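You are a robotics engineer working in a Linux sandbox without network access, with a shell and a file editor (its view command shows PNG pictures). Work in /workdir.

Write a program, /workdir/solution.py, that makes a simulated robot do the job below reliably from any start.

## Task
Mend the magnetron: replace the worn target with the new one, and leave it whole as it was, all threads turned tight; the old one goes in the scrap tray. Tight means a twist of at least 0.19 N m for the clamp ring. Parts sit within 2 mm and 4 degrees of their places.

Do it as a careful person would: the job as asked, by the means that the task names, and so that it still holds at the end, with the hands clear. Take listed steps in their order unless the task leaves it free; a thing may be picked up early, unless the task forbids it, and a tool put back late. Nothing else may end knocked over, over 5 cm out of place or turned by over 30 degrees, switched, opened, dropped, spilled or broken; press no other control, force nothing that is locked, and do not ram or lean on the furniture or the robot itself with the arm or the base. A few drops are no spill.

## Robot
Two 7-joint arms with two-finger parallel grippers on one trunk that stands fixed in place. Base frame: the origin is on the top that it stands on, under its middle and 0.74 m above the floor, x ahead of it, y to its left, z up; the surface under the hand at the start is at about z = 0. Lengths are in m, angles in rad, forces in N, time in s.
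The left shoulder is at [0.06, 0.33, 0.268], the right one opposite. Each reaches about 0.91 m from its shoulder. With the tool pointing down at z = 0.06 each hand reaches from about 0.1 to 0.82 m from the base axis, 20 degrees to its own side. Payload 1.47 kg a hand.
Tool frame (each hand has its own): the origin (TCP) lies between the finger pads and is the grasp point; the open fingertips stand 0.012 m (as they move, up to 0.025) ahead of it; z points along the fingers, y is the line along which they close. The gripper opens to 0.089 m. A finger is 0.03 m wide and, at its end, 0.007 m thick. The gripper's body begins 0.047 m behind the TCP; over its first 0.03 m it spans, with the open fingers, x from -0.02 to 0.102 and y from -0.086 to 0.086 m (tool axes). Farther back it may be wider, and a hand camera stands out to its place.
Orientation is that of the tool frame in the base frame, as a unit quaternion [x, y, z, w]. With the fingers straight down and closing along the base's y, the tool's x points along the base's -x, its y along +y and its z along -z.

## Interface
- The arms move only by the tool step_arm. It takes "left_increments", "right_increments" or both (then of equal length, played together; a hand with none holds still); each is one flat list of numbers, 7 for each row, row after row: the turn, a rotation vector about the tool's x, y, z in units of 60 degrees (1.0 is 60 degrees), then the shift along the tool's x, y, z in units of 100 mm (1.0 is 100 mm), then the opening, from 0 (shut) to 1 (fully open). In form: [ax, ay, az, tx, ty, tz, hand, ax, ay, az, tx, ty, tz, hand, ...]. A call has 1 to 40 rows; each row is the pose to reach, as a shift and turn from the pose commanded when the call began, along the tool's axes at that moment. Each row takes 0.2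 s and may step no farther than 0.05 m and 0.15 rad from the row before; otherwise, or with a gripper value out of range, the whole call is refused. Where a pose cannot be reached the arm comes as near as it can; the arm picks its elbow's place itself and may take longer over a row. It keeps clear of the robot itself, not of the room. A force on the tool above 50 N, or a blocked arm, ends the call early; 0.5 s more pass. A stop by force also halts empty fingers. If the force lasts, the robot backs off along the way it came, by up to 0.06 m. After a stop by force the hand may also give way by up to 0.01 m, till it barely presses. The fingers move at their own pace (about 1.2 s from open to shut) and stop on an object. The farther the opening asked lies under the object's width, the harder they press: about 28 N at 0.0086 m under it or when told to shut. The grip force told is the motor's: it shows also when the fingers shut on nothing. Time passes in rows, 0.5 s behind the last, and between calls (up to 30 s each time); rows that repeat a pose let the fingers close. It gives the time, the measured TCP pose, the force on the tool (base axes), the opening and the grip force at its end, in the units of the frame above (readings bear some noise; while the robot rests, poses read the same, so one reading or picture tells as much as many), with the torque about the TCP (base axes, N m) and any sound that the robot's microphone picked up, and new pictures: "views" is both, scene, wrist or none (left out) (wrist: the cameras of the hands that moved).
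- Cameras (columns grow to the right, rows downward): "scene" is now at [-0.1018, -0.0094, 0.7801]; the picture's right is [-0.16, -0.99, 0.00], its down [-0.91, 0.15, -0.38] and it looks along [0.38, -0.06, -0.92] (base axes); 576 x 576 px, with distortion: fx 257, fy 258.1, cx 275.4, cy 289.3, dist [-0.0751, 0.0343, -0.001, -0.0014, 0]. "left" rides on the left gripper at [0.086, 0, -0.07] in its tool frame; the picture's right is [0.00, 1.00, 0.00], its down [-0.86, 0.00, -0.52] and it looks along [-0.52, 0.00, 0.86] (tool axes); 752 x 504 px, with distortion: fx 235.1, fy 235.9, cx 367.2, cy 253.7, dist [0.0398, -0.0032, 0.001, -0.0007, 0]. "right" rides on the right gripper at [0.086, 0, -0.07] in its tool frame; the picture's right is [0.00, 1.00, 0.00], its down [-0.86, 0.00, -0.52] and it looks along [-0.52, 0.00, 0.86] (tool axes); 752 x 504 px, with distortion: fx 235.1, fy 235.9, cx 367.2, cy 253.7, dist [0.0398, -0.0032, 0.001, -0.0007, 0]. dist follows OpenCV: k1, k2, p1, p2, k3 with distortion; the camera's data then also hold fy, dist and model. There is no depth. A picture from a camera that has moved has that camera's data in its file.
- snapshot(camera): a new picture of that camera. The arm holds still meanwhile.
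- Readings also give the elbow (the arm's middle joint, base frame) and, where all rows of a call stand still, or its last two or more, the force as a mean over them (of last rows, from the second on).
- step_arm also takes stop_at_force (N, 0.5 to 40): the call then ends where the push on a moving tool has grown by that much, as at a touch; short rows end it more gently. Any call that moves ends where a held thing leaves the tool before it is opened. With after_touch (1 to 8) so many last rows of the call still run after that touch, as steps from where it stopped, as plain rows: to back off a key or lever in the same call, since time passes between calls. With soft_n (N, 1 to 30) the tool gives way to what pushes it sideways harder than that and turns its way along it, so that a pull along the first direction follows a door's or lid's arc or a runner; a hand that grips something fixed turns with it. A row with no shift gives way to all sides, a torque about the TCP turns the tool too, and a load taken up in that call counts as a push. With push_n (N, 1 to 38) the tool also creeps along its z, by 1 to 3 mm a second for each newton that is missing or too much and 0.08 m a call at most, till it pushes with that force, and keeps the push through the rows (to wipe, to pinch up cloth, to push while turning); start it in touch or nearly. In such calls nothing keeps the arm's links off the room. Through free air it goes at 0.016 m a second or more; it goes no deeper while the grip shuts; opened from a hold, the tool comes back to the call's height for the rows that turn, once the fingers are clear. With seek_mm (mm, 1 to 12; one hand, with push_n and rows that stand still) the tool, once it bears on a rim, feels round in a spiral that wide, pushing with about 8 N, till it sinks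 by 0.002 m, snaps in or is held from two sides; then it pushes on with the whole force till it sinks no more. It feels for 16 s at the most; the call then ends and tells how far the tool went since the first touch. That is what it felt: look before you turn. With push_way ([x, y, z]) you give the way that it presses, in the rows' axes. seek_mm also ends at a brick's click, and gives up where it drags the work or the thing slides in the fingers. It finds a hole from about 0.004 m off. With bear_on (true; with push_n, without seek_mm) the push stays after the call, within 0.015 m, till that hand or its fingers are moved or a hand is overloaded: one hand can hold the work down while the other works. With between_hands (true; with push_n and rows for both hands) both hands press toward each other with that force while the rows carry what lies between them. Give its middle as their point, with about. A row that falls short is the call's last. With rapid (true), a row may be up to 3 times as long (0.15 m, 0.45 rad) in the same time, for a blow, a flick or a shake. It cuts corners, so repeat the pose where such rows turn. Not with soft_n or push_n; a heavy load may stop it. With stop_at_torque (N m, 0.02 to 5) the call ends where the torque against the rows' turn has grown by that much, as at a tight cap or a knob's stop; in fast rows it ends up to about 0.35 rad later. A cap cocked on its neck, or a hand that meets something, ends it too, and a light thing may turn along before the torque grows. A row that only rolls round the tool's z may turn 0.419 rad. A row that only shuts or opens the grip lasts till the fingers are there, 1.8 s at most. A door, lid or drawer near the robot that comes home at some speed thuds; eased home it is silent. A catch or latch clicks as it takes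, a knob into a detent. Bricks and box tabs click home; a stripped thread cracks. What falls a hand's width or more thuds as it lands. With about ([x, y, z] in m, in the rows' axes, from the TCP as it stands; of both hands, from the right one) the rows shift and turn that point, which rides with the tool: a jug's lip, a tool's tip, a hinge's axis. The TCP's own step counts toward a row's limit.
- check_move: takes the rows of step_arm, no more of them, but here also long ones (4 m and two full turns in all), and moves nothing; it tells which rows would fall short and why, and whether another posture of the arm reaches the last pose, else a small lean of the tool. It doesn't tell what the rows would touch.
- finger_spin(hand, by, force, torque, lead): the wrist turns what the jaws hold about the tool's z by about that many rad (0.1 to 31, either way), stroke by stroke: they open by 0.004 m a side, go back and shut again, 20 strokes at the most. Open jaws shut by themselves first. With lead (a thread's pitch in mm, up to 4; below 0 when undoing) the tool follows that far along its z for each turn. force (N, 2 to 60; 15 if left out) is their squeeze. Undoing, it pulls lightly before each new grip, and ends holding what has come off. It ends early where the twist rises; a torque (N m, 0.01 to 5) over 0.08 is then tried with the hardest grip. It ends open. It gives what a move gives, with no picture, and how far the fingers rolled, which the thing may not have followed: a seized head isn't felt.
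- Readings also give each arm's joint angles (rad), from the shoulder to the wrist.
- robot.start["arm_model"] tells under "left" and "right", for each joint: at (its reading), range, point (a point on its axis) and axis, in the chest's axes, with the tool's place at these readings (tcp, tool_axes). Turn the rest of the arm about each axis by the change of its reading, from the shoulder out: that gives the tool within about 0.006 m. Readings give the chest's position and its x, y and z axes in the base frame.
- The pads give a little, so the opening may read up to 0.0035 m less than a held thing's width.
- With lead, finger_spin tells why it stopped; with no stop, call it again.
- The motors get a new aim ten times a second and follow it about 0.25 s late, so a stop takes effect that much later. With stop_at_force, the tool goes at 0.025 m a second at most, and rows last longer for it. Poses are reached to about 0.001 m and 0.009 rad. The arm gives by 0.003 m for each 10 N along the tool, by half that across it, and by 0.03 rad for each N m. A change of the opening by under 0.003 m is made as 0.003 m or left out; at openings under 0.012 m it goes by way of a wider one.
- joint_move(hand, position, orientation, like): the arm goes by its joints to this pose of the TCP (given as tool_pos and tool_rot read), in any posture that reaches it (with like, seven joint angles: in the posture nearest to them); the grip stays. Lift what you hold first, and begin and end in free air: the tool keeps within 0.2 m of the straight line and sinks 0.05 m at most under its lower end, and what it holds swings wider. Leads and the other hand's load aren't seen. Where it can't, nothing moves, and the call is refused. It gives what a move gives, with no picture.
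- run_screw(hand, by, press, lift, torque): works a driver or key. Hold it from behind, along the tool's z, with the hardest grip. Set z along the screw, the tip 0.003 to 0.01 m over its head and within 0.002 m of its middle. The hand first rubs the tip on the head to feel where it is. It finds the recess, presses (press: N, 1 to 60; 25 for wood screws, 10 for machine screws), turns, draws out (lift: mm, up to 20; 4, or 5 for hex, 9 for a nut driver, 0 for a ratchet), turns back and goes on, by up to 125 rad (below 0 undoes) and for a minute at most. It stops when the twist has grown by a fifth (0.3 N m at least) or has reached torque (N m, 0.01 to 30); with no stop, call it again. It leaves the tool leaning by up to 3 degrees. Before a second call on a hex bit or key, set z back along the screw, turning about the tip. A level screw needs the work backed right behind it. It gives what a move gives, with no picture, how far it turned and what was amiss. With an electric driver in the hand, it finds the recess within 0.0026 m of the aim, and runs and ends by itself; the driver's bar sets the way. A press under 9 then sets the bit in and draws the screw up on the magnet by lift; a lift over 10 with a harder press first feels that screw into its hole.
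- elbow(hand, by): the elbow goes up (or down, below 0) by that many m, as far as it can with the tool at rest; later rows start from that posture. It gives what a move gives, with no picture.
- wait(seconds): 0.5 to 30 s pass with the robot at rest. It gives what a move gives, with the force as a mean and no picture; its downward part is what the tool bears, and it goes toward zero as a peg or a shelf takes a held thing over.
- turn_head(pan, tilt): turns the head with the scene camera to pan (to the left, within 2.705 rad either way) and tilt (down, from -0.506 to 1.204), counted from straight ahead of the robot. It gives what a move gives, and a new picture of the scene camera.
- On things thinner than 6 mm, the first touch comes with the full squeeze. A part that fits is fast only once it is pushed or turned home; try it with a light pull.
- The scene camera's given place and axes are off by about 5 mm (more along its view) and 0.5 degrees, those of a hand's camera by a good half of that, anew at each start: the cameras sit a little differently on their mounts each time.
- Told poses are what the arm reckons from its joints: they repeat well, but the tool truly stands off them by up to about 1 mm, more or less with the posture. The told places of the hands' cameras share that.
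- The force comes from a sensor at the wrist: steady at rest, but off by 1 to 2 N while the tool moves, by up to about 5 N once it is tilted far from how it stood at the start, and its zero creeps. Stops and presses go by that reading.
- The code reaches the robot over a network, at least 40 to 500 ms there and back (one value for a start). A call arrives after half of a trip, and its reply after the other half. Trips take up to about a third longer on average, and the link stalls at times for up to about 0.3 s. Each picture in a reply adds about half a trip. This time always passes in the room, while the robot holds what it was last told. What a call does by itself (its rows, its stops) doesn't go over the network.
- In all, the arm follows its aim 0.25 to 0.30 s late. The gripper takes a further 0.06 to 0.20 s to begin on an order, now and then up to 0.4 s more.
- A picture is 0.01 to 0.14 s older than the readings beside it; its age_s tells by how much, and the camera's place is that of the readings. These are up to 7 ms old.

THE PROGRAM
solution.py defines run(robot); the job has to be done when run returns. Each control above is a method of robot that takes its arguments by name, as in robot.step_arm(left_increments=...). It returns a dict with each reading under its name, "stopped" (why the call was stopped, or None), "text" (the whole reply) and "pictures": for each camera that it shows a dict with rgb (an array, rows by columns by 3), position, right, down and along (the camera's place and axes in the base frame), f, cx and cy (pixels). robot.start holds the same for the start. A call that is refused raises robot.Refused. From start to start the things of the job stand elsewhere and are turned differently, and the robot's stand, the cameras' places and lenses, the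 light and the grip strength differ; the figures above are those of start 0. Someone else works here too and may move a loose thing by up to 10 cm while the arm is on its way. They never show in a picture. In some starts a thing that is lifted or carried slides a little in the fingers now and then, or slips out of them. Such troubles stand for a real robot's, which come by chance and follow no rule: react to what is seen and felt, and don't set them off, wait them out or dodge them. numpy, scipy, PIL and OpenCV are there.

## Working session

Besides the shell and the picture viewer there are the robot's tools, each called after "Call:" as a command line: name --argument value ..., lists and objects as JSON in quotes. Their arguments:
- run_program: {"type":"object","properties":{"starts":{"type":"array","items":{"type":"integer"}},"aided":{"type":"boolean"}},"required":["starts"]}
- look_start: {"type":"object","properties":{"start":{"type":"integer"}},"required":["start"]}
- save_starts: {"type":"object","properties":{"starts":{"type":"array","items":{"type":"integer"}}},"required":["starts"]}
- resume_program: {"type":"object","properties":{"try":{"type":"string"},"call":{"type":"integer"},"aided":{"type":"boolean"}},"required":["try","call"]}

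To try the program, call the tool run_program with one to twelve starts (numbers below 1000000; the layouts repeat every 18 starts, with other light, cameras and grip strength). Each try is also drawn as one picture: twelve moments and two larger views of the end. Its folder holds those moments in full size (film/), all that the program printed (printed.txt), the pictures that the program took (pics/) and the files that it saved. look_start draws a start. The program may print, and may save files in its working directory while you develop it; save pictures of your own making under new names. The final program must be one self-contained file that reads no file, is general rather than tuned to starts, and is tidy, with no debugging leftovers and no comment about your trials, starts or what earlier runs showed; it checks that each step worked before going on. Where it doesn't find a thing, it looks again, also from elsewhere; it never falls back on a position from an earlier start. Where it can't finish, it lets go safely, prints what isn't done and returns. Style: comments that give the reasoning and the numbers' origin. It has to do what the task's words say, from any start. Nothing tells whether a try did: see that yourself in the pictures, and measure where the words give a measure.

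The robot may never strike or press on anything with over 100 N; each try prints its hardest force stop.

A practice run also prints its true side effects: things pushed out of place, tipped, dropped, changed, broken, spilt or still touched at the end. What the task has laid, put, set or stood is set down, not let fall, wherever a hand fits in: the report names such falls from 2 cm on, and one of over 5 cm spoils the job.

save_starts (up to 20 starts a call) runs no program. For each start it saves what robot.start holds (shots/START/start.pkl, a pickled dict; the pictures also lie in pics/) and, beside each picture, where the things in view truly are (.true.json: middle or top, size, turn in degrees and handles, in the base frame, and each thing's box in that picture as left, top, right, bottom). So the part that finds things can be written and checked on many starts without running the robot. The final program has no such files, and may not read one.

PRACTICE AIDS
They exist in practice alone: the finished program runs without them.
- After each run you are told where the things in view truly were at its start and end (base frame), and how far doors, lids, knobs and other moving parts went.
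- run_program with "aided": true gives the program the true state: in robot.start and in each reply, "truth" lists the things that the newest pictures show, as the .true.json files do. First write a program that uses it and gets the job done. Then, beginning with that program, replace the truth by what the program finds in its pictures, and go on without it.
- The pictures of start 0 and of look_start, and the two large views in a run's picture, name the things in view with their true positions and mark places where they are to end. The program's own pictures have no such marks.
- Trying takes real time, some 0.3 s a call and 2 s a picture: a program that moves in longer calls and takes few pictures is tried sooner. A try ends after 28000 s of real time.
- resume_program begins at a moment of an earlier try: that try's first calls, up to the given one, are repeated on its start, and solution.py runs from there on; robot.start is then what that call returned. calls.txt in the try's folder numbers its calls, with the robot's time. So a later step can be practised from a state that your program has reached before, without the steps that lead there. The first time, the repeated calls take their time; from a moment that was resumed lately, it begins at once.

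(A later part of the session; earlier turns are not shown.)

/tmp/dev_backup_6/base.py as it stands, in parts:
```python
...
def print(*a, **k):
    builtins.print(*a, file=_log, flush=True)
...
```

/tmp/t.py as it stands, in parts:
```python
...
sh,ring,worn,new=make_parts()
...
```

View /workdir/runs/034_start2006/film.png

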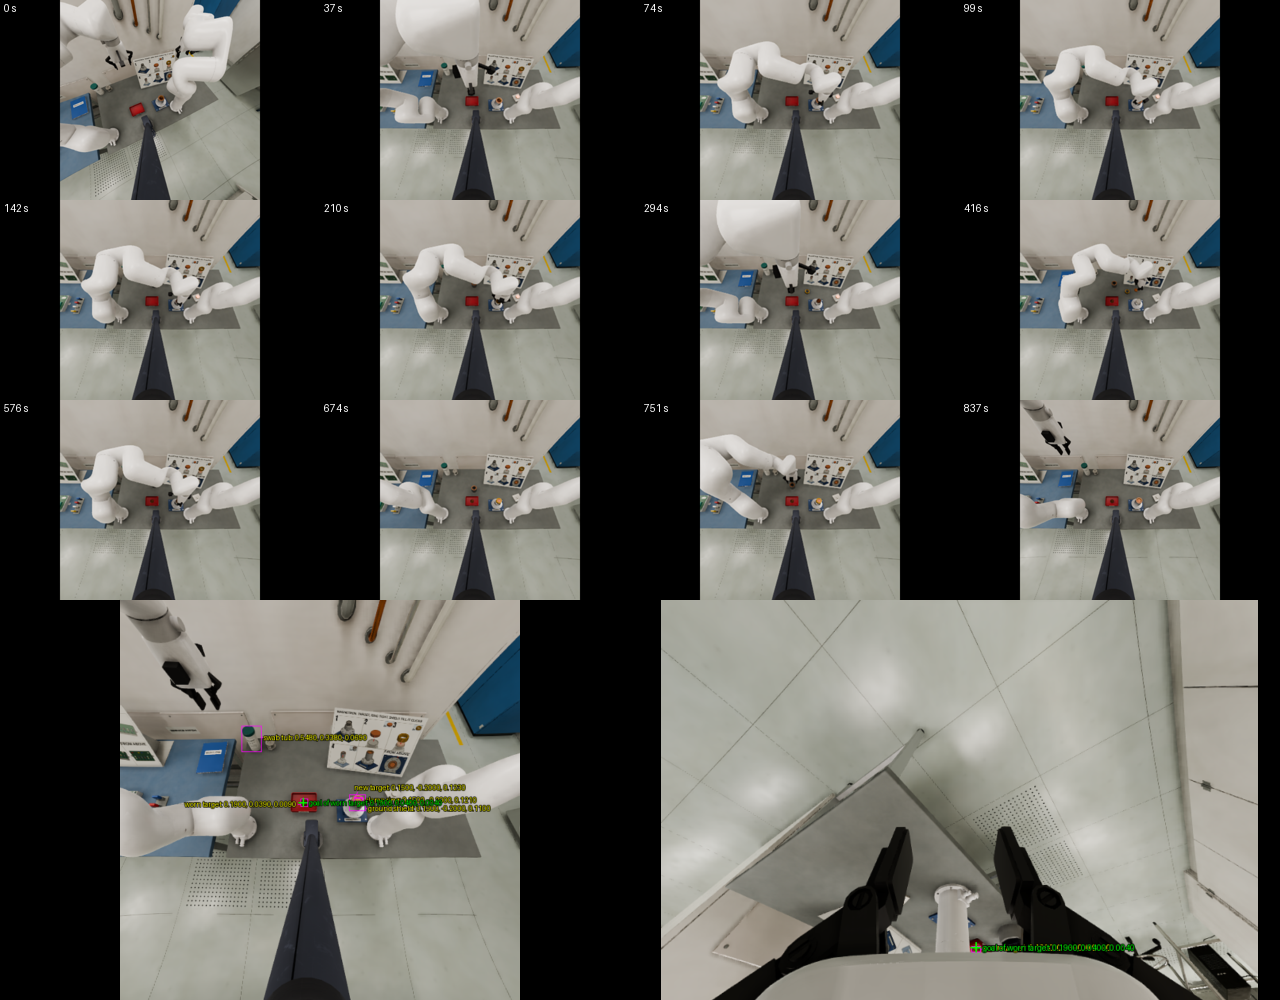

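```bash
cd /workdir; for s in 2000 2011 2016; do echo "== $s"; ls runs/034_start$s; wc -l runs/034_start$s/log.txt; cat runs/034_start$s/printed.txt 2>/dev/null; tail -4 runs/034_start$s/log.txt | cut -c1-330; done; python3 - <<'E'
from PIL import Image
import glob
fs=['runs/034_start2006/pics/036_left.png','runs/034_start2006/pics/039_left.png','runs/034_start2006/pics/066_left.png',sorted(glob.glob('runs/034_start2006/pics/*_left.png'))[-1]]
W=Image.new('RGB',(1400,1120))
for i,f in enumerate(fs):
    im=Image.open(f).convert('RGB').crop((242,170,492,370)).resize((700,560),Image.LANCZOS)
    W.paste(im,((i%2)*700,(i//2)*560))
W.save('dev/shield_close.png'); print(fs)
E
```

```text
== 2000
dump_030.pkl
dump_032.pkl
dump_054.pkl
dump_067.pkl
dump_076.pkl
dump_137.pkl
dump_162.pkl
log.txt
pics
printed.txt
solution.py
212 runs/034_start2000/log.txt
      check 5 [ 0.224 -0.36   0.036 -1.833  0.   ] left hand would fall short: row 2, 3, 4, 5 (row 2: the arm would meet the other arm; short by 0.033 m and 0.035 rad; another posture of the arm reache
      check 5 [ 0.224 -0.36   0.036 -1.833  0.   ] left hand would fall short: row 2, 3, 4, 5 (row 2: the arm would meet the other arm; short by 0.019 m and 0.017 rad; another posture of the arm reache
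   plan left cost 0.1 [ 224.  -360.1   46. ] [-105.    0.    0.] width 0.0374 False
      #184 t=376.3 l [130.6  32.7 438.2] e [0.4 0.  0. ] yaw -77 tilt [ 0.3 -0.1] F [0.  0.3 0.4] Tz 0.0 op 0.0557 0.1  J [ 1.29 -0.5   0.04  1.9   0.01  1.74 -0.02] E [ 31. 421. 550.]
== 2011
dump_030.pkl
dump_032.pkl
dump_053.pkl
dump_065.pkl
dump_074.pkl
dump_147.pkl
dump_176.pkl
dump_190.pkl
dump_192.pkl
dump_200.pkl
log.txt
pics
printed.txt
solution.py
237 runs/034_start2011/log.txt
   offered at [ 0.4 -0.2  0.7] TRUE@0 [0.149, 0.201, 0.124] yaw -142.0 tilt 0
      #205 t=393.5 r [148.9 198.  147.7] e [-2.  -1.5  2. ] yaw -33 tilt [-1.  -0.4] F [ 0.  -1.8  4.7] Tz 0.02 op 0.038 27.9 {'push_n': 5, 'seek_mm': 3} J [ 1.26  0.31  0.15  1.88 -0.04  0.96  2.  ] E [  94. -195.  531.] HELD new target [-1.9 -0.2 22.7] tilt 1 the right tool went since the first touch: [-0.0025, -0.0014, 0.0006
   sought [-2.  -1.5  1.3] [ 0.  -1.8  4.7]
      #206 t=417.6 r [148.7 198.1 147.9] e [-0.2  0.1  0.2] yaw -33 tilt [-0.3  0.1] F [ 0.  -1.5  4.4] Tz 0.01 op 0.038 28.3 {'views': 'wrist'} J [ 1.27  0.3   0.14  1.9  -0.04  0.94  2.01] E [  93. -197.  532.] HELD new target [-1.8  0.1 22.9] tilt 1
== 2016
dump_030.pkl
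dump_032.pkl
dump_053.pkl
dump_066.pkl
dump_075.pkl
dump_136.pkl
dump_161.pkl
dump_171.pkl
dump_173.pkl
dump_181.pkl
dump_187.pkl
dump_195.pkl
dump_204.pkl
dump_206.pkl
log.txt
pics
printed.txt
solution.py
254 runs/034_start2016/log.txt
      check 3 [ 0.151 -0.1    0.19   0.524  0.   ] every row is in reach
      #212 t=390.9 l [149.8 -99.9 190.1] e [-0.8 -0.1  0.1] yaw 30 tilt [ 0.1 -0.1] F [ 0.2  0.2 -0.7] Tz 0.0 op 0.0486 27.2  J [ 0.98 -0.06  0.38  2.22  0.02  0.98  1.87] E [ 61. 294. 563.] HELD clamp ring [-0.8 -0.4 18.1] tilt 0
      #213 t=392.4 l [150.4 -99.7 159.4] e [-0.2  0.1  0. ] yaw 30 tilt [ 0.1 -0.1] F [ 0.3  0.2 -0.6] Tz -0.01 op 0.0486 27.0  J [ 0.98 -0.02  0.39  2.27  0.    0.89  1.88] E [ 68. 283. 562.] HELD clamp ring [-1.4 -0.5 17.4] tilt 0
      #214 t=393.2 l [150.4 -99.6 159.4] e [-0.2  0.2  0. ] yaw 30 tilt [ 0.1 -0.1] F [ 0.2  0.1 -0.4] Tz -0.01 op 0.0486 27.0 {'views': 'wrist'} J [ 0.98 -0.02  0.38  2.27  0.    0.89  1.88] E [ 68. 283. 562.] HELD clamp ring [-1.4 -0.4 17.4] tilt 0
['runs/034_start2006/pics/036_left.png', 'runs/034_start2006/pics/039_left.png', 'runs/034_start2006/pics/066_left.png', 'runs/034_start2006/pics/438_left.png']
```

View /workdir/dev/shield_close.png

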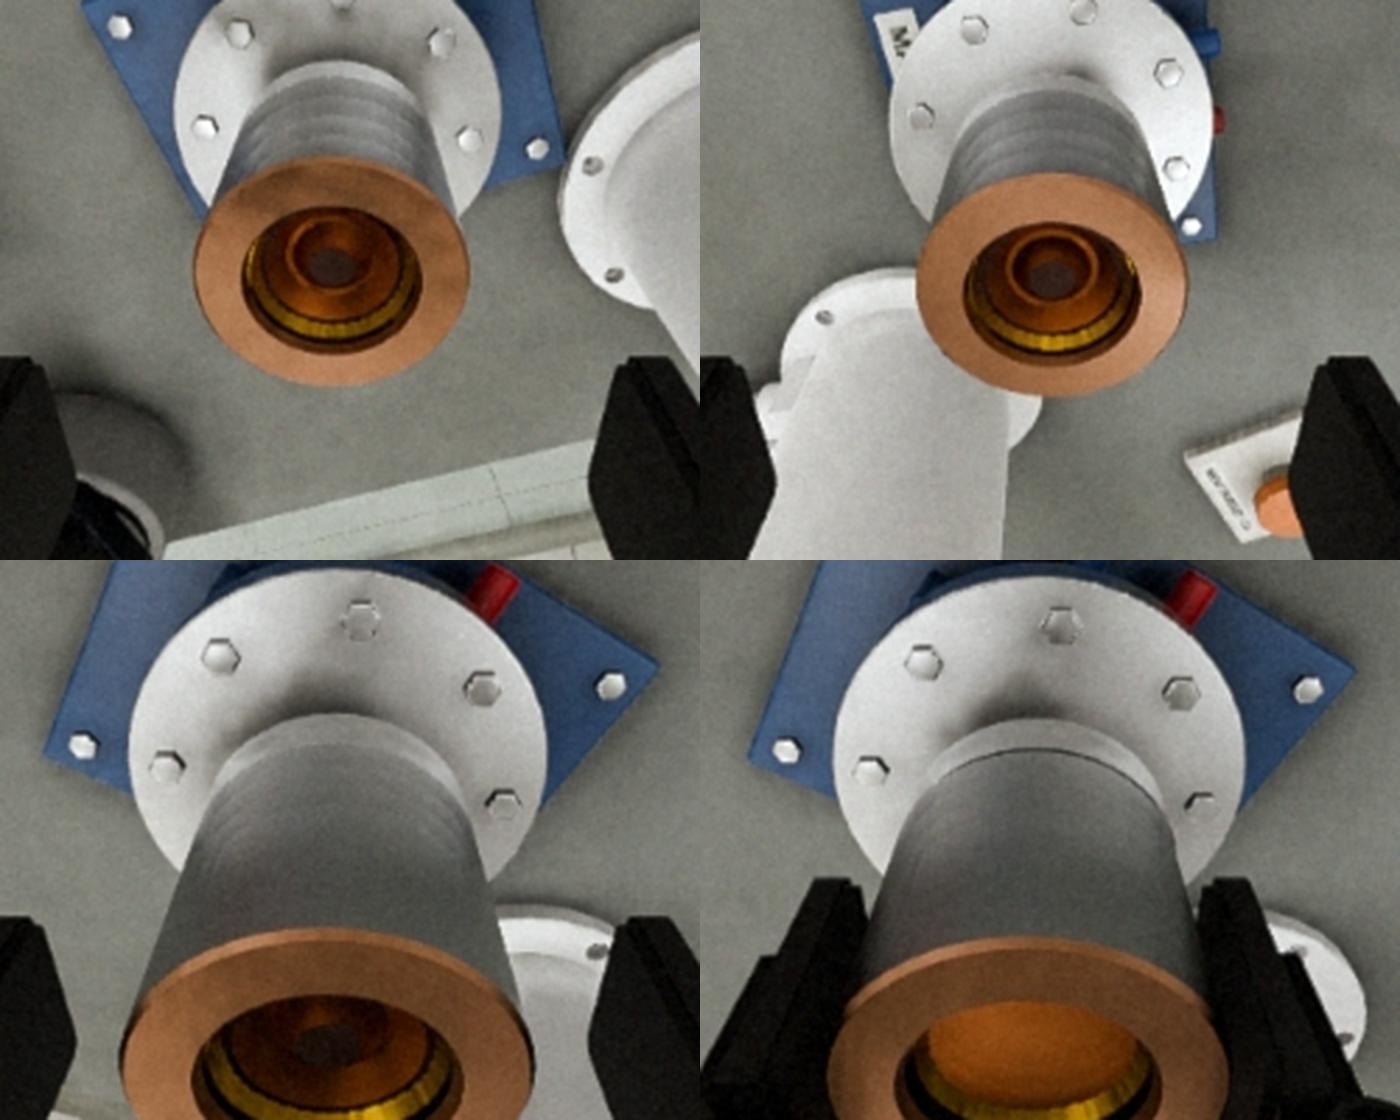

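Call:
run_program --starts '[2000,2011,2016,3001,3002,3003,3004,3005,3006]'

```text
start 2000: the program ran to its end; ended at 909 s after 423 calls; force stops 0; side effects: none; picture: runs/035_start2000/film.png
truly, at the start (base frame, m): new target middle [0.219, -0.363, 0.023], turned -56.0 degrees; clamp ring middle [0.15, -0.2, 0.121], turned -90.0 degrees; ground shield middle [0.15, -0.2, 0.11], turned -90.0 degrees; worn target middle [0.15, -0.2, 0.123], turned -90.0 degrees; scrap top [0.19, 0.04, 0.004], turned -90.0 degrees; leaflet middle [0.476, -0.313, 0.133], turned -98.0 degrees; target rest middle [0.216, -0.365, 0.009], turned -56.0 degrees; scrap tray middle [0.19, 0.04, 0.011], turned -90.0 degrees
truly, at the end (base frame, m): new target middle [0.15, -0.2, 0.123], turned 79.0 degrees; clamp ring middle [0.15, -0.2, 0.121], turned -114.0 degrees; ground shield middle [0.15, -0.2, 0.11], turned -91.0 degrees; worn target middle [0.19, 0.045, 0.009], turned 49.0 degrees; scrap top [0.19, 0.04, 0.004], turned -90.0 degrees; swab tub middle [0.548, 0.338, 0.069], turned -93.0 degrees
Trouble: the worn target slipped out of the fingers.
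Trouble: the new target is out of reach.
The clamp ring takes a twist of 0.33 N m.
The shield is home, within 0.2 mm of its old height.

start 2011: the program ran to its end; ended at 711 s after 356 calls; force stops 0; side effects: none; picture: runs/035_start2011/film.png
truly, at the start (base frame, m): new target middle [0.16, 0.031, 0.023], turned -62.0 degrees; ground shield middle [0.15, 0.2, 0.11], turned -90.0 degrees; worn target middle [0.15, 0.2, 0.123], turned -90.0 degrees; scrap top [0.19, 0.44, 0.004], turned -90.0 degrees; leaflet middle [0.463, 0.3, 0.133], turned -95.0 degrees; scrap tray middle [0.19, 0.44, 0.011], turned -90.0 degrees; vacuum fitting middle [0.552, 0.644, 0.02], turned -93.0 degrees
truly, at the end (base frame, m): new target middle [0.15, 0.2, 0.123], turned -142.0 degrees; clamp ring middle [0.15, 0.2, 0.121], turned 84.0 degrees; ground shield middle [0.15, 0.2, 0.11], turned -92.0 degrees; worn target middle [0.198, 0.456, 0.009], turned -30.0 degrees; scrap top [0.19, 0.44, 0.004], turned -90.0 degrees
The clamp ring takes a twist of 0.30 N m.
The shield is home, within 0.3 mm of its old height.

start 2016: the program ran to its end; ended at 654 s after 338 calls; force stops 0; side effects: none; picture: runs/035_start2016/film.png
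truly, at the start (base frame, m): new target middle [0.273, -0.216, 0.023], turned -113.0 degrees; clamp ring middle [0.15, -0.1, 0.121], turned -90.0 degrees; ground shield middle [0.15, -0.1, 0.11], turned -90.0 degrees; worn target middle [0.15, -0.1, 0.123], turned -90.0 degrees; scrap top [0.19, 0.14, 0.004], turned -90.0 degrees; leaflet middle [0.487, -0.003, 0.133], turned -85.0 degrees; target rest middle [0.27, -0.215, 0.009], turned -113.0 degrees; scrap tray middle [0.19, 0.14, 0.011], turned -90.0 degrees
truly, at the end (base frame, m): new target middle [0.15, -0.1, 0.123], turned -38.0 degrees; clamp ring middle [0.15, -0.1, 0.121], turned -134.0 degrees; ground shield middle [0.15, -0.1, 0.11], turned -93.0 degrees; worn target middle [0.19, 0.14, 0.009], turned -45.0 degrees; scrap top [0.19, 0.14, 0.004], turned -90.0 degrees; swab tub middle [0.548, 0.438, 0.069], turned -93.0 degrees
The clamp ring takes a twist of 0.29 N m.
The shield is home, within 0.1 mm of its old height.

start 3001: the program ran to its end; ended at 764 s after 390 calls; force stops 0; side effects: none; picture: runs/035_start3001/film.png
truly, at the start (base frame, m): new target middle [0.16, 0.031, 0.023], turned -62.0 degrees; clamp ring middle [0.15, 0.2, 0.121], turned -90.0 degrees; ground shield middle [0.15, 0.2, 0.11], turned -90.0 degrees; worn target middle [0.15, 0.2, 0.123], turned -90.0 degrees; scrap top [0.19, 0.44, 0.004], turned -90.0 degrees; leaflet middle [0.463, 0.3, 0.133], turned -95.0 degrees; scrap tray middle [0.19, 0.44, 0.011], turned -90.0 degrees; target rest middle [0.158, 0.03, 0.009], turned -62.0 degrees
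truly, at the end (base frame, m): new target middle [0.15, 0.2, 0.123], turned -134.0 degrees; clamp ring middle [0.15, 0.2, 0.121], turned 98.0 degrees; ground shield middle [0.15, 0.2, 0.11], turned -87.0 degrees; worn target middle [0.199, 0.456, 0.009], turned -32.0 degrees; scrap top [0.19, 0.44, 0.004], turned -90.0 degrees
Trouble: the clamp ring is not where it was.
The clamp ring takes a twist of 0.33 N m.
The shield is home, within 0.3 mm of its old height.

start 3002: the program ran to its end; ended at 752 s after 367 calls; force stops 0; side effects: none; picture: runs/035_start3002/film.png
truly, at the start (base frame, m): new target middle [0.158, -0.039, 0.023], turned -62.0 degrees; clamp ring middle [0.15, 0.2, 0.121], turned -90.0 degrees; ground shield middle [0.15, 0.2, 0.11], turned -90.0 degrees; worn target middle [0.15, 0.2, 0.123], turned -90.0 degrees; scrap top [0.19, 0.44, 0.004], turned -90.0 degrees; leaflet middle [0.466, 0.253, 0.133], turned -100.0 degrees; scrap tray middle [0.19, 0.44, 0.011], turned -90.0 degrees; target rest middle [0.155, -0.041, 0.009], turned -62.0 degrees
truly, at the end (base frame, m): new target middle [0.15, 0.2, 0.123], turned -135.0 degrees; clamp ring middle [0.15, 0.2, 0.121], turned -125.0 degrees; ground shield middle [0.15, 0.2, 0.11], turned -89.0 degrees; worn target middle [0.197, 0.46, 0.009], turned -31.0 degrees; scrap top [0.19, 0.44, 0.004], turned -90.0 degrees
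The clamp ring takes a twist of 0.29 N m.
The shield is home, within 0.2 mm of its old height.

start 3003: the program ran to its end; ended at 680 s after 339 calls; force stops 0; side effects: none; picture: runs/035_start3003/film.png
truly, at the start (base frame, m): new target middle [0.227, 0.002, 0.023], turned -95.0 degrees; clamp ring middle [0.15, 0.2, 0.121], turned -90.0 degrees; ground shield middle [0.15, 0.2, 0.11], turned -90.0 degrees; worn target middle [0.15, 0.2, 0.123], turned -90.0 degrees; leaflet middle [0.418, 0.315, 0.133], turned -106.0 degrees; target rest middle [0.224, 0.002, 0.009], turned -95.0 degrees; scrap tray middle [0.19, 0.44, 0.011], turned -90.0 degrees; vacuum fitting middle [0.552, 0.644, 0.02], turned -93.0 degrees; swab tub middle [0.548, 0.738, 0.069], turned -93.0 degrees
truly, at the end (base frame, m): new target middle [0.15, 0.2, 0.123], turned -169.0 degrees; clamp ring middle [0.15, 0.2, 0.121], turned -111.0 degrees; ground shield middle [0.15, 0.2, 0.11], turned -87.0 degrees; worn target middle [0.202, 0.46, 0.009], turned -30.0 degrees; scrap top [0.19, 0.44, 0.004], turned -90.0 degrees
The clamp ring takes a twist of 0.29 N m.
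The shield is home, within 0.0 mm of its old height.

start 3004: the program ran to its end; ended at 759 s after 372 calls; force stops 0; side effects: none; picture: runs/035_start3004/film.png
truly, at the start (base frame, m): new target middle [0.242, -0.345, 0.023], turned -112.0 degrees; clamp ring middle [0.15, -0.1, 0.121], turned -90.0 degrees; ground shield middle [0.15, -0.1, 0.11], turned -90.0 degrees; worn target middle [0.15, -0.1, 0.123], turned -90.0 degrees; scrap top [0.19, 0.14, 0.004], turned -90.0 degrees; leaflet middle [0.487, -0.231, 0.133], turned -93.0 degrees; target rest middle [0.24, -0.344, 0.009], turned -112.0 degrees; scrap tray middle [0.19, 0.14, 0.011], turned -90.0 degrees
truly, at the end (base frame, m): new target middle [0.15, -0.1, 0.123], turned -38.0 degrees; clamp ring middle [0.15, -0.1, 0.121], turned -125.0 degrees; ground shield middle [0.15, -0.1, 0.11], turned -94.0 degrees; worn target middle [0.186, 0.135, 0.009], turned -45.0 degrees; scrap top [0.19, 0.14, 0.004], turned -90.0 degrees; swab tub middle [0.548, 0.438, 0.069], turned -93.0 degrees
Trouble: the shield slipped out of the fingers.
The clamp ring takes a twist of 0.31 N m.
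The shield is home, within 0.1 mm of its old height.

start 3005: the program ran to its end; ended at 892 s after 427 calls; force stops 0; side effects: none; picture: runs/035_start3005/film.png
truly, at the start (base frame, m): new target middle [0.138, -0.027, 0.023], turned -127.0 degrees; clamp ring middle [0.15, 0.2, 0.121], turned -90.0 degrees; ground shield middle [0.15, 0.2, 0.11], turned -90.0 degrees; worn target middle [0.15, 0.2, 0.123], turned -90.0 degrees; scrap top [0.19, 0.44, 0.004], turned -90.0 degrees; leaflet middle [0.447, 0.226, 0.133], turned -81.0 degrees; target rest middle [0.136, -0.025, 0.009], turned -127.0 degrees; vacuum fitting middle [0.552, 0.644, 0.02], turned -93.0 degrees; swab tub middle [0.548, 0.738, 0.069], turned -93.0 degrees; scrap tray middle [0.19, 0.44, 0.011], turned -90.0 degrees
truly, at the end (base frame, m): new target middle [0.15, 0.2, 0.123], turned 163.0 degrees; clamp ring middle [0.15, 0.2, 0.121], turned -23.0 degrees; ground shield middle [0.15, 0.2, 0.11], turned -117.0 degrees; worn target middle [0.206, 0.461, 0.009], turned -30.0 degrees; scrap top [0.19, 0.44, 0.004], turned -90.0 degrees
Trouble: the clamp ring slipped out of the fingers.
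The clamp ring takes a twist of 0.30 N m.
Trouble: the shield is not where it was.
The shield is home, within 0.1 mm of its old height.

start 3006: the program ran to its end; ended at 664 s after 329 calls; force stops 0; side effects: none; picture: runs/035_start3006/film.png
truly, at the start (base frame, m): new target middle [0.273, -0.216, 0.023], turned -113.0 degrees; clamp ring middle [0.15, -0.1, 0.121], turned -90.0 degrees; ground shield middle [0.15, -0.1, 0.11], turned -90.0 degrees; worn target middle [0.15, -0.1, 0.123], turned -90.0 degrees; scrap top [0.19, 0.14, 0.004], turned -90.0 degrees; leaflet middle [0.487, -0.003, 0.133], turned -85.0 degrees; target rest middle [0.27, -0.215, 0.009], turned -113.0 degrees; vacuum fitting middle [0.552, 0.344, 0.02], turned -93.0 degrees
truly, at the end (base frame, m): new target middle [0.15, -0.1, 0.123], turned -37.0 degrees; clamp ring middle [0.15, -0.1, 0.121], turned -124.0 degrees; ground shield middle [0.15, -0.1, 0.11], turned -91.0 degrees; worn target middle [0.19, 0.144, 0.009], turned -45.0 degrees; scrap top [0.19, 0.14, 0.004], turned -90.0 degrees; swab tub middle [0.548, 0.438, 0.069], turned -93.0 degrees
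The clamp ring takes a twist of 0.36 N m.
The shield is home, within 0.0 mm of its old height.
```

Call:
run_program --starts '[3007,3008,3009,3010,3011,3012,3013,3014,3015,3016,3017,3018]'

```text
start 3007: the program ran to its end; ended at 707 s after 337 calls; force stops 0; side effects: none; picture: runs/036_start3007/film.png
truly, at the start (base frame, m): new target middle [0.126, 0.045, 0.023], turned -64.0 degrees; clamp ring middle [0.15, 0.2, 0.121], turned -90.0 degrees; ground shield middle [0.15, 0.2, 0.11], turned -90.0 degrees; worn target middle [0.15, 0.2, 0.123], turned -90.0 degrees; scrap top [0.19, 0.44, 0.004], turned -90.0 degrees; leaflet middle [0.435, 0.263, 0.133], turned -77.0 degrees; scrap tray middle [0.19, 0.44, 0.011], turned -90.0 degrees; vacuum fitting middle [0.552, 0.644, 0.02], turned -93.0 degrees; target rest middle [0.124, 0.044, 0.009], turned -64.0 degrees; swab tub middle [0.548, 0.738, 0.069], turned -93.0 degrees
truly, at the end (base frame, m): new target middle [0.15, 0.2, 0.123], turned -140.0 degrees; clamp ring middle [0.15, 0.2, 0.121], turned -111.0 degrees; ground shield middle [0.15, 0.2, 0.11], turned -90.0 degrees; worn target middle [0.194, 0.459, 0.009], turned -30.0 degrees; scrap top [0.19, 0.44, 0.004], turned -90.0 degrees
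The clamp ring takes a twist of 0.30 N m.
The shield is home, within 0.0 mm of its old height.

start 3008: the program ran to its end; ended at 936 s after 456 calls; force stops 0; side effects: none; picture: runs/036_start3008/film.png
truly, at the start (base frame, m): new target middle [0.219, -0.363, 0.023], turned -56.0 degrees; clamp ring middle [0.15, -0.2, 0.121], turned -90.0 degrees; ground shield middle [0.15, -0.2, 0.11], turned -90.0 degrees; worn target middle [0.15, -0.2, 0.123], turned -90.0 degrees; scrap top [0.19, 0.04, 0.004], turned -90.0 degrees; leaflet middle [0.476, -0.313, 0.133], turned -98.0 degrees; scrap tray middle [0.19, 0.04, 0.011], turned -90.0 degrees; target rest middle [0.216, -0.365, 0.009], turned -56.0 degrees
truly, at the end (base frame, m): new target middle [0.15, -0.2, 0.123], turned -83.0 degrees; clamp ring middle [0.15, -0.2, 0.121], turned -108.0 degrees; ground shield middle [0.15, -0.2, 0.11], turned -91.0 degrees; worn target middle [0.196, 0.044, 0.009], turned -157.0 degrees; scrap top [0.19, 0.04, 0.004], turned -90.0 degrees; swab tub middle [0.548, 0.338, 0.069], turned -93.0 degrees
Trouble: the worn target slipped out of the fingers.
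Trouble: the new target is out of reach.
The clamp ring takes a twist of 0.33 N m.
The shield is home, within 0.3 mm of its old height.

start 3009: the program ran to its end; ended at 765 s after 343 calls; force stops 0; side effects: none; picture: runs/036_start3009/film.png
truly, at the start (base frame, m): new target middle [0.21, 0.013, 0.023], turned -79.0 degrees; clamp ring middle [0.15, 0.2, 0.121], turned -90.0 degrees; ground shield middle [0.15, 0.2, 0.11], turned -90.0 degrees; worn target middle [0.15, 0.2, 0.123], turned -90.0 degrees; scrap top [0.19, 0.44, 0.004], turned -90.0 degrees; leaflet middle [0.443, 0.252, 0.133], turned -97.0 degrees; scrap tray middle [0.19, 0.44, 0.011], turned -90.0 degrees; swab tub middle [0.548, 0.738, 0.069], turned -93.0 degrees; vacuum fitting middle [0.552, 0.644, 0.02], turned -93.0 degrees; target rest middle [0.207, 0.012, 0.009], turned -79.0 degrees
truly, at the end (base frame, m): new target middle [0.15, 0.2, 0.123], turned -153.0 degrees; clamp ring middle [0.15, 0.2, 0.121], turned -130.0 degrees; ground shield middle [0.15, 0.2, 0.11], turned -91.0 degrees; worn target middle [0.203, 0.461, 0.009], turned -30.0 degrees; scrap top [0.19, 0.44, 0.004], turned -90.0 degrees
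The clamp ring takes a twist of 0.33 N m.
The shield is home, within 0.0 mm of its old height.

start 3010: the program ran to its end; ended at 815 s after 356 calls; force stops 0; side effects: none; picture: runs/036_start3010/film.png
truly, at the start (base frame, m): new target middle [0.137, -0.037, 0.023], turned -70.0 degrees; clamp ring middle [0.15, 0.2, 0.121], turned -90.0 degrees; ground shield middle [0.15, 0.2, 0.11], turned -90.0 degrees; worn target middle [0.15, 0.2, 0.123], turned -90.0 degrees; scrap top [0.19, 0.44, 0.004], turned -90.0 degrees; leaflet middle [0.44, 0.212, 0.133], turned -75.0 degrees; scrap tray middle [0.19, 0.44, 0.011], turned -90.0 degrees
truly, at the end (base frame, m): new target middle [0.15, 0.2, 0.123], turned -145.0 degrees; clamp ring middle [0.15, 0.2, 0.121], turned -127.0 degrees; ground shield middle [0.15, 0.2, 0.11], turned -89.0 degrees; worn target middle [0.202, 0.461, 0.009], turned -30.0 degrees; scrap top [0.19, 0.44, 0.004], turned -90.0 degrees
The clamp ring takes a twist of 0.30 N m.
The shield is home, within 0.0 mm of its old height.

start 3011: the program ran to its end; ended at 680 s after 349 calls; force stops 0; side effects: none; picture: runs/036_start3011/film.png
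truly, at the start (base frame, m): new target middle [0.212, -0.032, 0.023], turned -84.0 degrees; clamp ring middle [0.15, 0.2, 0.121], turned -90.0 degrees; ground shield middle [0.15, 0.2, 0.11], turned -90.0 degrees; worn target middle [0.15, 0.2, 0.123], turned -90.0 degrees; scrap top [0.19, 0.44, 0.004], turned -90.0 degrees; leaflet middle [0.439, 0.276, 0.133], turned -76.0 degrees; scrap tray middle [0.19, 0.44, 0.011], turned -90.0 degrees; target rest middle [0.209, -0.032, 0.009], turned -84.0 degrees
truly, at the end (base frame, m): new target middle [0.15, 0.2, 0.123], turned -159.0 degrees; clamp ring middle [0.15, 0.2, 0.121], turned -114.0 degrees; ground shield middle [0.15, 0.2, 0.11], turned -90.0 degrees; worn target middle [0.203, 0.459, 0.009], turned -30.0 degrees; scrap top [0.19, 0.44, 0.004], turned -90.0 degrees
The clamp ring takes a twist of 0.33 N m.
The shield is home, within 0.2 mm of its old height.

start 3012: the program ran to its end; ended at 698 s after 353 calls; force stops 0; side effects: none; picture: runs/036_start3012/film.png
truly, at the start (base frame, m): new target middle [0.198, -0.059, 0.023], turned -103.0 degrees; clamp ring middle [0.15, 0.2, 0.121], turned -90.0 degrees; ground shield middle [0.15, 0.2, 0.11], turned -90.0 degrees; worn target middle [0.15, 0.2, 0.123], turned -90.0 degrees; scrap top [0.19, 0.44, 0.004], turned -90.0 degrees; vacuum fitting middle [0.552, 0.644, 0.02], turned -93.0 degrees; swab tub middle [0.548, 0.738, 0.069], turned -93.0 degrees; leaflet middle [0.413, 0.255, 0.133], turned -80.0 degrees; scrap tray middle [0.19, 0.44, 0.011], turned -90.0 degrees
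truly, at the end (base frame, m): new target middle [0.15, 0.2, 0.123], turned -179.0 degrees; clamp ring middle [0.15, 0.2, 0.121], turned -113.0 degrees; ground shield middle [0.15, 0.2, 0.11], turned -90.0 degrees; worn target middle [0.193, 0.466, 0.009], turned -31.0 degrees; scrap top [0.19, 0.442, 0.004], turned -90.0 degrees
The clamp ring takes a twist of 0.33 N m.
The shield is home, within 0.1 mm of its old height.

start 3013: the program ran to its end; ended at 869 s after 394 calls; force stops 0; side effects: none; picture: runs/036_start3013/film.png
truly, at the start (base frame, m): new target middle [0.2, 0.036, 0.023], turned -78.0 degrees; clamp ring middle [0.15, 0.2, 0.121], turned -90.0 degrees; ground shield middle [0.15, 0.2, 0.11], turned -90.0 degrees; worn target middle [0.15, 0.2, 0.123], turned -90.0 degrees; scrap top [0.19, 0.44, 0.004], turned -90.0 degrees; leaflet middle [0.439, 0.278, 0.133], turned -100.0 degrees; target rest middle [0.198, 0.035, 0.009], turned -78.0 degrees; scrap tray middle [0.19, 0.44, 0.011], turned -90.0 degrees; vacuum fitting middle [0.552, 0.644, 0.02], turned -93.0 degrees; swab tub middle [0.548, 0.738, 0.069], turned -93.0 degrees
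truly, at the end (base frame, m): new target middle [0.15, 0.2, 0.123], turned -150.0 degrees; clamp ring middle [0.15, 0.2, 0.121], turned -116.0 degrees; ground shield middle [0.15, 0.2, 0.11], turned -18.0 degrees; worn target middle [0.202, 0.465, 0.009], turned -30.0 degrees; scrap top [0.19, 0.442, 0.004], turned -90.0 degrees
The clamp ring takes a twist of 0.30 N m.
Trouble: the shield is not where it was.
The shield is home, within 0.0 mm of its old height.

start 3014: the program ran to its end; ended at 942 s after 460 calls; force stops 0; side effects: none; picture: runs/036_start3014/film.png
truly, at the start (base frame, m): new target middle [0.236, -0.433, 0.023], turned -70.0 degrees; ground shield middle [0.15, -0.2, 0.11], turned -90.0 degrees; worn target middle [0.15, -0.2, 0.123], turned -90.0 degrees; scrap top [0.19, 0.04, 0.004], turned -90.0 degrees; leaflet middle [0.467, -0.304, 0.133], turned -98.0 degrees; target rest middle [0.234, -0.434, 0.009], turned -70.0 degrees
truly, at the end (base frame, m): new target middle [0.15, -0.2, 0.123], turned 77.0 degrees; clamp ring middle [0.15, -0.2, 0.121], turned 133.0 degrees; ground shield middle [0.15, -0.2, 0.11], turned -94.0 degrees; worn target middle [0.191, 0.041, 0.009], turned -118.0 degrees; scrap top [0.19, 0.04, 0.004], turned -90.0 degrees; swab tub middle [0.548, 0.338, 0.069], turned -93.0 degrees
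Trouble: the clamp ring slipped out of the fingers.
Trouble: the left arm falls short.
Trouble: the new target is out of reach.
The clamp ring takes a twist of 0.30 N m.
The shield is home, within 0.2 mm of its old height.

start 3015: the program ran to its end; ended at 783 s after 386 calls; force stops 0; side effects: none; picture: runs/036_start3015/film.png
truly, at the start (base frame, m): new target middle [0.184, 0.054, 0.023], turned -75.0 degrees; clamp ring middle [0.15, 0.2, 0.121], turned -90.0 degrees; ground shield middle [0.15, 0.2, 0.11], turned -90.0 degrees; worn target middle [0.15, 0.2, 0.123], turned -90.0 degrees; scrap top [0.19, 0.44, 0.004], turned -90.0 degrees; leaflet middle [0.406, 0.26, 0.133], turned -101.0 degrees; swab tub middle [0.548, 0.738, 0.069], turned -93.0 degrees; scrap tray middle [0.19, 0.44, 0.011], turned -90.0 degrees; vacuum fitting middle [0.552, 0.644, 0.02], turned -93.0 degrees
truly, at the end (base frame, m): new target middle [0.15, 0.2, 0.123], turned -150.0 degrees; clamp ring middle [0.15, 0.2, 0.121], turned -14.0 degrees; ground shield middle [0.15, 0.2, 0.11], turned -90.0 degrees; worn target middle [0.202, 0.465, 0.009], turned -32.0 degrees; scrap top [0.19, 0.441, 0.004], turned -90.0 degrees
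Trouble: the clamp ring slipped out of the fingers.
The clamp ring takes a twist of 0.30 N m.
The shield is home, within 0.3 mm of its old height.

start 3016: the program ran to its end; ended at 1021 s after 570 calls; force stops 0; side effects: none; picture: runs/036_start3016/film.png
truly, at the start (base frame, m): new target middle [0.097, -0.215, 0.023], turned -122.0 degrees; clamp ring middle [0.15, 0.0, 0.121], turned -90.0 degrees; ground shield middle [0.15, 0.0, 0.11], turned -90.0 degrees; worn target middle [0.15, 0.0, 0.123], turned -90.0 degrees; scrap top [0.19, 0.24, 0.004], turned -90.0 degrees; leaflet middle [0.492, -0.118, 0.133], turned -91.0 degrees; scrap tray middle [0.19, 0.24, 0.011], turned -90.0 degrees
truly, at the end (base frame, m): new target middle [0.15, 0.0, 0.123], turned -56.0 degrees; clamp ring middle [0.15, 0.0, 0.121], turned -138.0 degrees; ground shield middle [0.15, 0.0, 0.11], turned -124.0 degrees; worn target middle [0.186, 0.24, 0.009], turned -135.0 degrees; scrap top [0.19, 0.24, 0.004], turned -90.0 degrees
Trouble: the shield slipped out of the fingers.
Trouble: the new target is out of reach.
Trouble: the new target has been moved.
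Trouble: the new target is out of both arms' reach.
The clamp ring takes a twist of 0.29 N m.
Trouble: the shield is not where it was.
The shield is home, within 0.1 mm of its old height.

start 3017: the program did not end by itself; ended at 389 s after 199 calls; force stops 0; side effects: none; picture: runs/036_start3017/film.png
truly, at the start (base frame, m): new target middle [0.155, -0.049, 0.023], turned -65.0 degrees; clamp ring middle [0.15, 0.2, 0.121], turned -90.0 degrees; ground shield middle [0.15, 0.2, 0.11], turned -90.0 degrees; worn target middle [0.15, 0.2, 0.123], turned -90.0 degrees; scrap top [0.19, 0.44, 0.004], turned -90.0 degrees; leaflet middle [0.419, 0.253, 0.133], turned -96.0 degrees; target rest middle [0.153, -0.05, 0.009], turned -65.0 degrees; scrap tray middle [0.19, 0.44, 0.011], turned -90.0 degrees
truly, at the end (base frame, m): new target middle [0.158, 0.029, 0.005], turned -70.0 degrees; clamp ring middle [0.221, 0.06, 0.009], turned -1.0 degrees; ground shield middle [0.32, -0.06, 0.025], turned -29.0 degrees; worn target middle [0.198, 0.46, 0.009], turned -30.0 degrees; scrap top [0.19, 0.44, 0.004], turned -90.0 degrees
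Trouble: the new target slipped out of the fingers.

start 3018: the program ran to its end; ended at 771 s after 357 calls; force stops 0; side effects: none; picture: runs/036_start3018/film.png
truly, at the start (base frame, m): new target middle [0.273, -0.355, 0.023], turned -93.0 degrees; clamp ring middle [0.15, -0.2, 0.121], turned -90.0 degrees; ground shield middle [0.15, -0.2, 0.11], turned -90.0 degrees; worn target middle [0.15, -0.2, 0.123], turned -90.0 degrees; scrap top [0.19, 0.04, 0.004], turned -90.0 degrees; leaflet middle [0.467, -0.257, 0.133], turned -100.0 degrees; vacuum fitting middle [0.552, 0.244, 0.02], turned -93.0 degrees; target rest middle [0.27, -0.355, 0.009], turned -93.0 degrees; swab tub middle [0.548, 0.338, 0.069], turned -93.0 degrees; scrap tray middle [0.19, 0.04, 0.011], turned -90.0 degrees
truly, at the end (base frame, m): new target middle [0.15, -0.2, 0.123], turned -17.0 degrees; clamp ring middle [0.15, -0.2, 0.121], turned -137.0 degrees; ground shield middle [0.15, -0.2, 0.11], turned -91.0 degrees; worn target middle [0.198, 0.043, 0.009], turned -45.0 degrees; scrap top [0.19, 0.04, 0.004], turned -90.0 degrees; swab tub middle [0.548, 0.338, 0.069], turned -93.0 degrees
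Trouble: the new target is out of reach.
The clamp ring takes a twist of 0.34 N m.
The shield is home, within 0.0 mm of its old height.
```

```bash
cd /workdir; cmp solution.py dev/final_b.py && echo same; d=runs/036_start3017; ls -la --time-style=full-iso $d; cat $d/printed.txt; tail -25 $d/calls.txt; ls -la --time-style=full-iso $d/pics | tail -14; for s in 3015 3016 3018; do ls -la --time-style=full-iso runs/036_start$s/{solution.py,film.png}; done
```

```text
same
total 1104
drwxr-xr-x   4 agent agent    4096 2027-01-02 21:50:03.895788555 +0000 .
drwxr-xr-x 157 agent agent    4096 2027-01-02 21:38:23.611759018 +0000 ..
-rw-r--r--   1 agent agent    4128 1970-01-01 00:00:00.000000000 +0000 calls.txt
drwxr-xr-x   2 agent agent    4096 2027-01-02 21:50:03.843788553 +0000 film
-rw-r--r--   1 agent agent 1016143 1970-01-01 00:00:00.000000000 +0000 film.png
drwxr-xr-x   2 agent agent    4096 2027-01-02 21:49:43.459787693 +0000 pics
-rw-r--r--   1 agent agent      52 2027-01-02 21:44:47.083775193 +0000 printed.txt
-rw-r--r--   1 agent agent   79494 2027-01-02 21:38:04.999110264 +0000 solution.py
Trouble: the new target slipped out of the fingers.
175 355.6 s joint_move
176 356.6 s step_arm
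177 356.8 s check_move
178 356.9 s check_move
179 360.4 s step_arm
180 361.2 s step_arm
181 364.2 s step_arm
182 365.0 s step_arm
183 366.1 s step_arm
184 367.6 s step_arm
185 369.5 s step_arm
186 371.4 s step_arm
187 371.5 s check_move
188 372.8 s step_arm
189 373.9 s step_arm
190 375.8 s step_arm
191 376.0 s check_move
192 379.6 s step_arm
193 381.2 s joint_move
194 381.4 s check_move
195 382.4 s step_arm
196 383.4 s joint_move
197 385.7 s joint_move
198 387.7 s joint_move
199 388.8 s turn_head
-rw-r--r-- 1 agent agent    273 1970-01-01 00:00:00.000000000 +0000 169_right.json
-rw-r--r-- 1 agent agent 434047 1970-01-01 00:00:00.000000000 +0000 169_right.png
-rw-r--r-- 1 agent agent    278 1970-01-01 00:00:00.000000000 +0000 193_left.json
-rw-r--r-- 1 agent agent 448617 1970-01-01 00:00:00.000000000 +0000 193_left.png
-rw-r--r-- 1 agent agent    279 1970-01-01 00:00:00.000000000 +0000 200_left.json
-rw-r--r-- 1 agent agent 452474 1970-01-01 00:00:00.000000000 +0000 200_left.png
-rw-r--r-- 1 agent agent    279 1970-01-01 00:00:00.000000000 +0000 202_left.json
-rw-r--r-- 1 agent agent 450520 1970-01-01 00:00:00.000000000 +0000 202_left.png
-rw-r--r-- 1 agent agent    277 1970-01-01 00:00:00.000000000 +0000 216_right.json
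-rw-r--r-- 1 agent agent 402297 1970-01-01 00:00:00.000000000 +0000 216_right.png
-rw-r--r-- 1 agent agent    279 1970-01-01 00:00:00.000000000 +0000 218_right.json
-rw-r--r-- 1 agent agent 378300 1970-01-01 00:00:00.000000000 +0000 218_right.png
-rw-r--r-- 1 agent agent    275 1970-01-01 00:00:00.000000000 +0000 236_scene.json
-rw-r--r-- 1 agent agent 416557 1970-01-01 00:00:00.000000000 +0000 236_scene.png
-rw-r--r-- 1 agent agent 1017556 1970-01-01 00:00:00.000000000 +0000 runs/036_start3015/film.png
-rw-r--r-- 1 agent agent   79494 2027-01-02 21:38:23.496422984 +0000 runs/036_start3015/solution.py
-rw-r--r-- 1 agent agent 999162 1970-01-01 00:00:00.000000000 +0000 runs/036_start3016/film.png
-rw-r--r-- 1 agent agent  79494 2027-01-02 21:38:23.627135888 +0000 runs/036_start3016/solution.py
-rw-r--r-- 1 agent agent 987136 1970-01-01 00:00:00.000000000 +0000 runs/036_start3018/film.png
-rw-r--r-- 1 agent agent  79494 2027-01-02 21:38:04.201290474 +0000 runs/036_start3018/solution.py
```

View /workdir/runs/036_start3017/film.png

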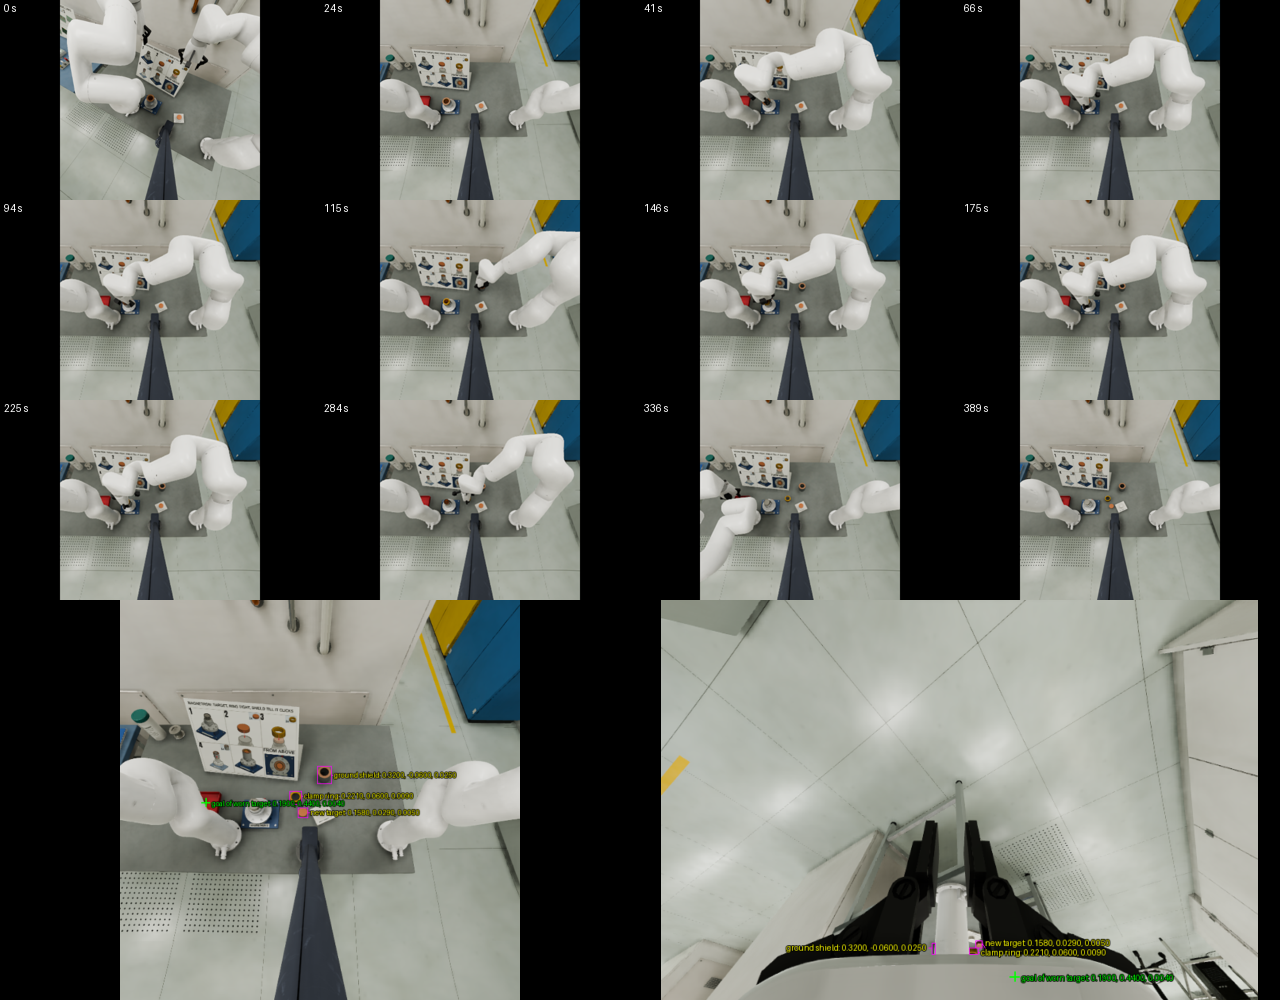

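```bash
cd /workdir; free -m; nproc; cat /sys/fs/cgroup/memory.max /sys/fs/cgroup/memory.peak /sys/fs/cgroup/memory.events 2>&1; ulimit -a | grep -E "memory|cpu|processes"; d=runs/036_start3017; ls $d/pics | tr '\n' ' '; echo; cat $d/pics/236_scene.json; echo; cat $d/pics/014_scene.json; python3 -c "import cv2,numpy;print(cv2.__version__,numpy.__version__,cv2.getNumThreads())"
```

```text
               total        used        free      shared  buff/cache   available
Mem:            3984         325        3712          13         142        3659
Swap:              0           0           0
2
cat: /sys/fs/cgroup/memory.max: No such file or directory
cat: /sys/fs/cgroup/memory.peak: No such file or directory
cat: /sys/fs/cgroup/memory.events: No such file or directory
max locked memory           (kbytes, -l) 8192
max memory size             (kbytes, -m) unlimited
cpu time                   (seconds, -t) unlimited
max user processes                  (-u) 15873
virtual memory              (kbytes, -v) unlimited
000_left.json 000_left.png 000_right.json 000_right.png 000_scene.json 000_scene.png 005_left.json 005_left.png 010_right.json 010_right.png 014_scene.json 014_scene.png 036_right.json 036_right.png 039_right.json 039_right.png 066_right.json 066_right.png 084_right.json 084_right.png 096_right.json 096_right.png 169_right.json 169_right.png 193_left.json 193_left.png 200_left.json 200_left.png 202_left.json 202_left.png 216_right.json 216_right.png 218_right.json 218_right.png 236_scene.json 236_scene.png 
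{"position": [-0.1028, -0.0001, 0.7789], "right": [-0.0015, -1.0, 0.0], "down": [-0.932, 0.0014, -0.3626], "along": [0.3626, -0.0006, -0.932], "f": 289.1, "cx": 275.4, "cy": 289.3, "fy": 290.3, "dist": [-0.0751, 0.0343, -0.001, -0.0014, 0], "model": "radial", "age_s": 0.021}
{"position": [-0.1028, -0.0001, 0.7789], "right": [-0.0014, -1.0, 0.0], "down": [-0.9319, 0.0013, -0.3626], "along": [0.3626, -0.0005, -0.9319], "f": 289.1, "cx": 275.4, "cy": 289.3, "fy": 290.3, "dist": [-0.0751, 0.0343, -0.001, -0.0014, 0], "model": "radial", "age_s": 0.047}4.12.0 2.3.5 2
```

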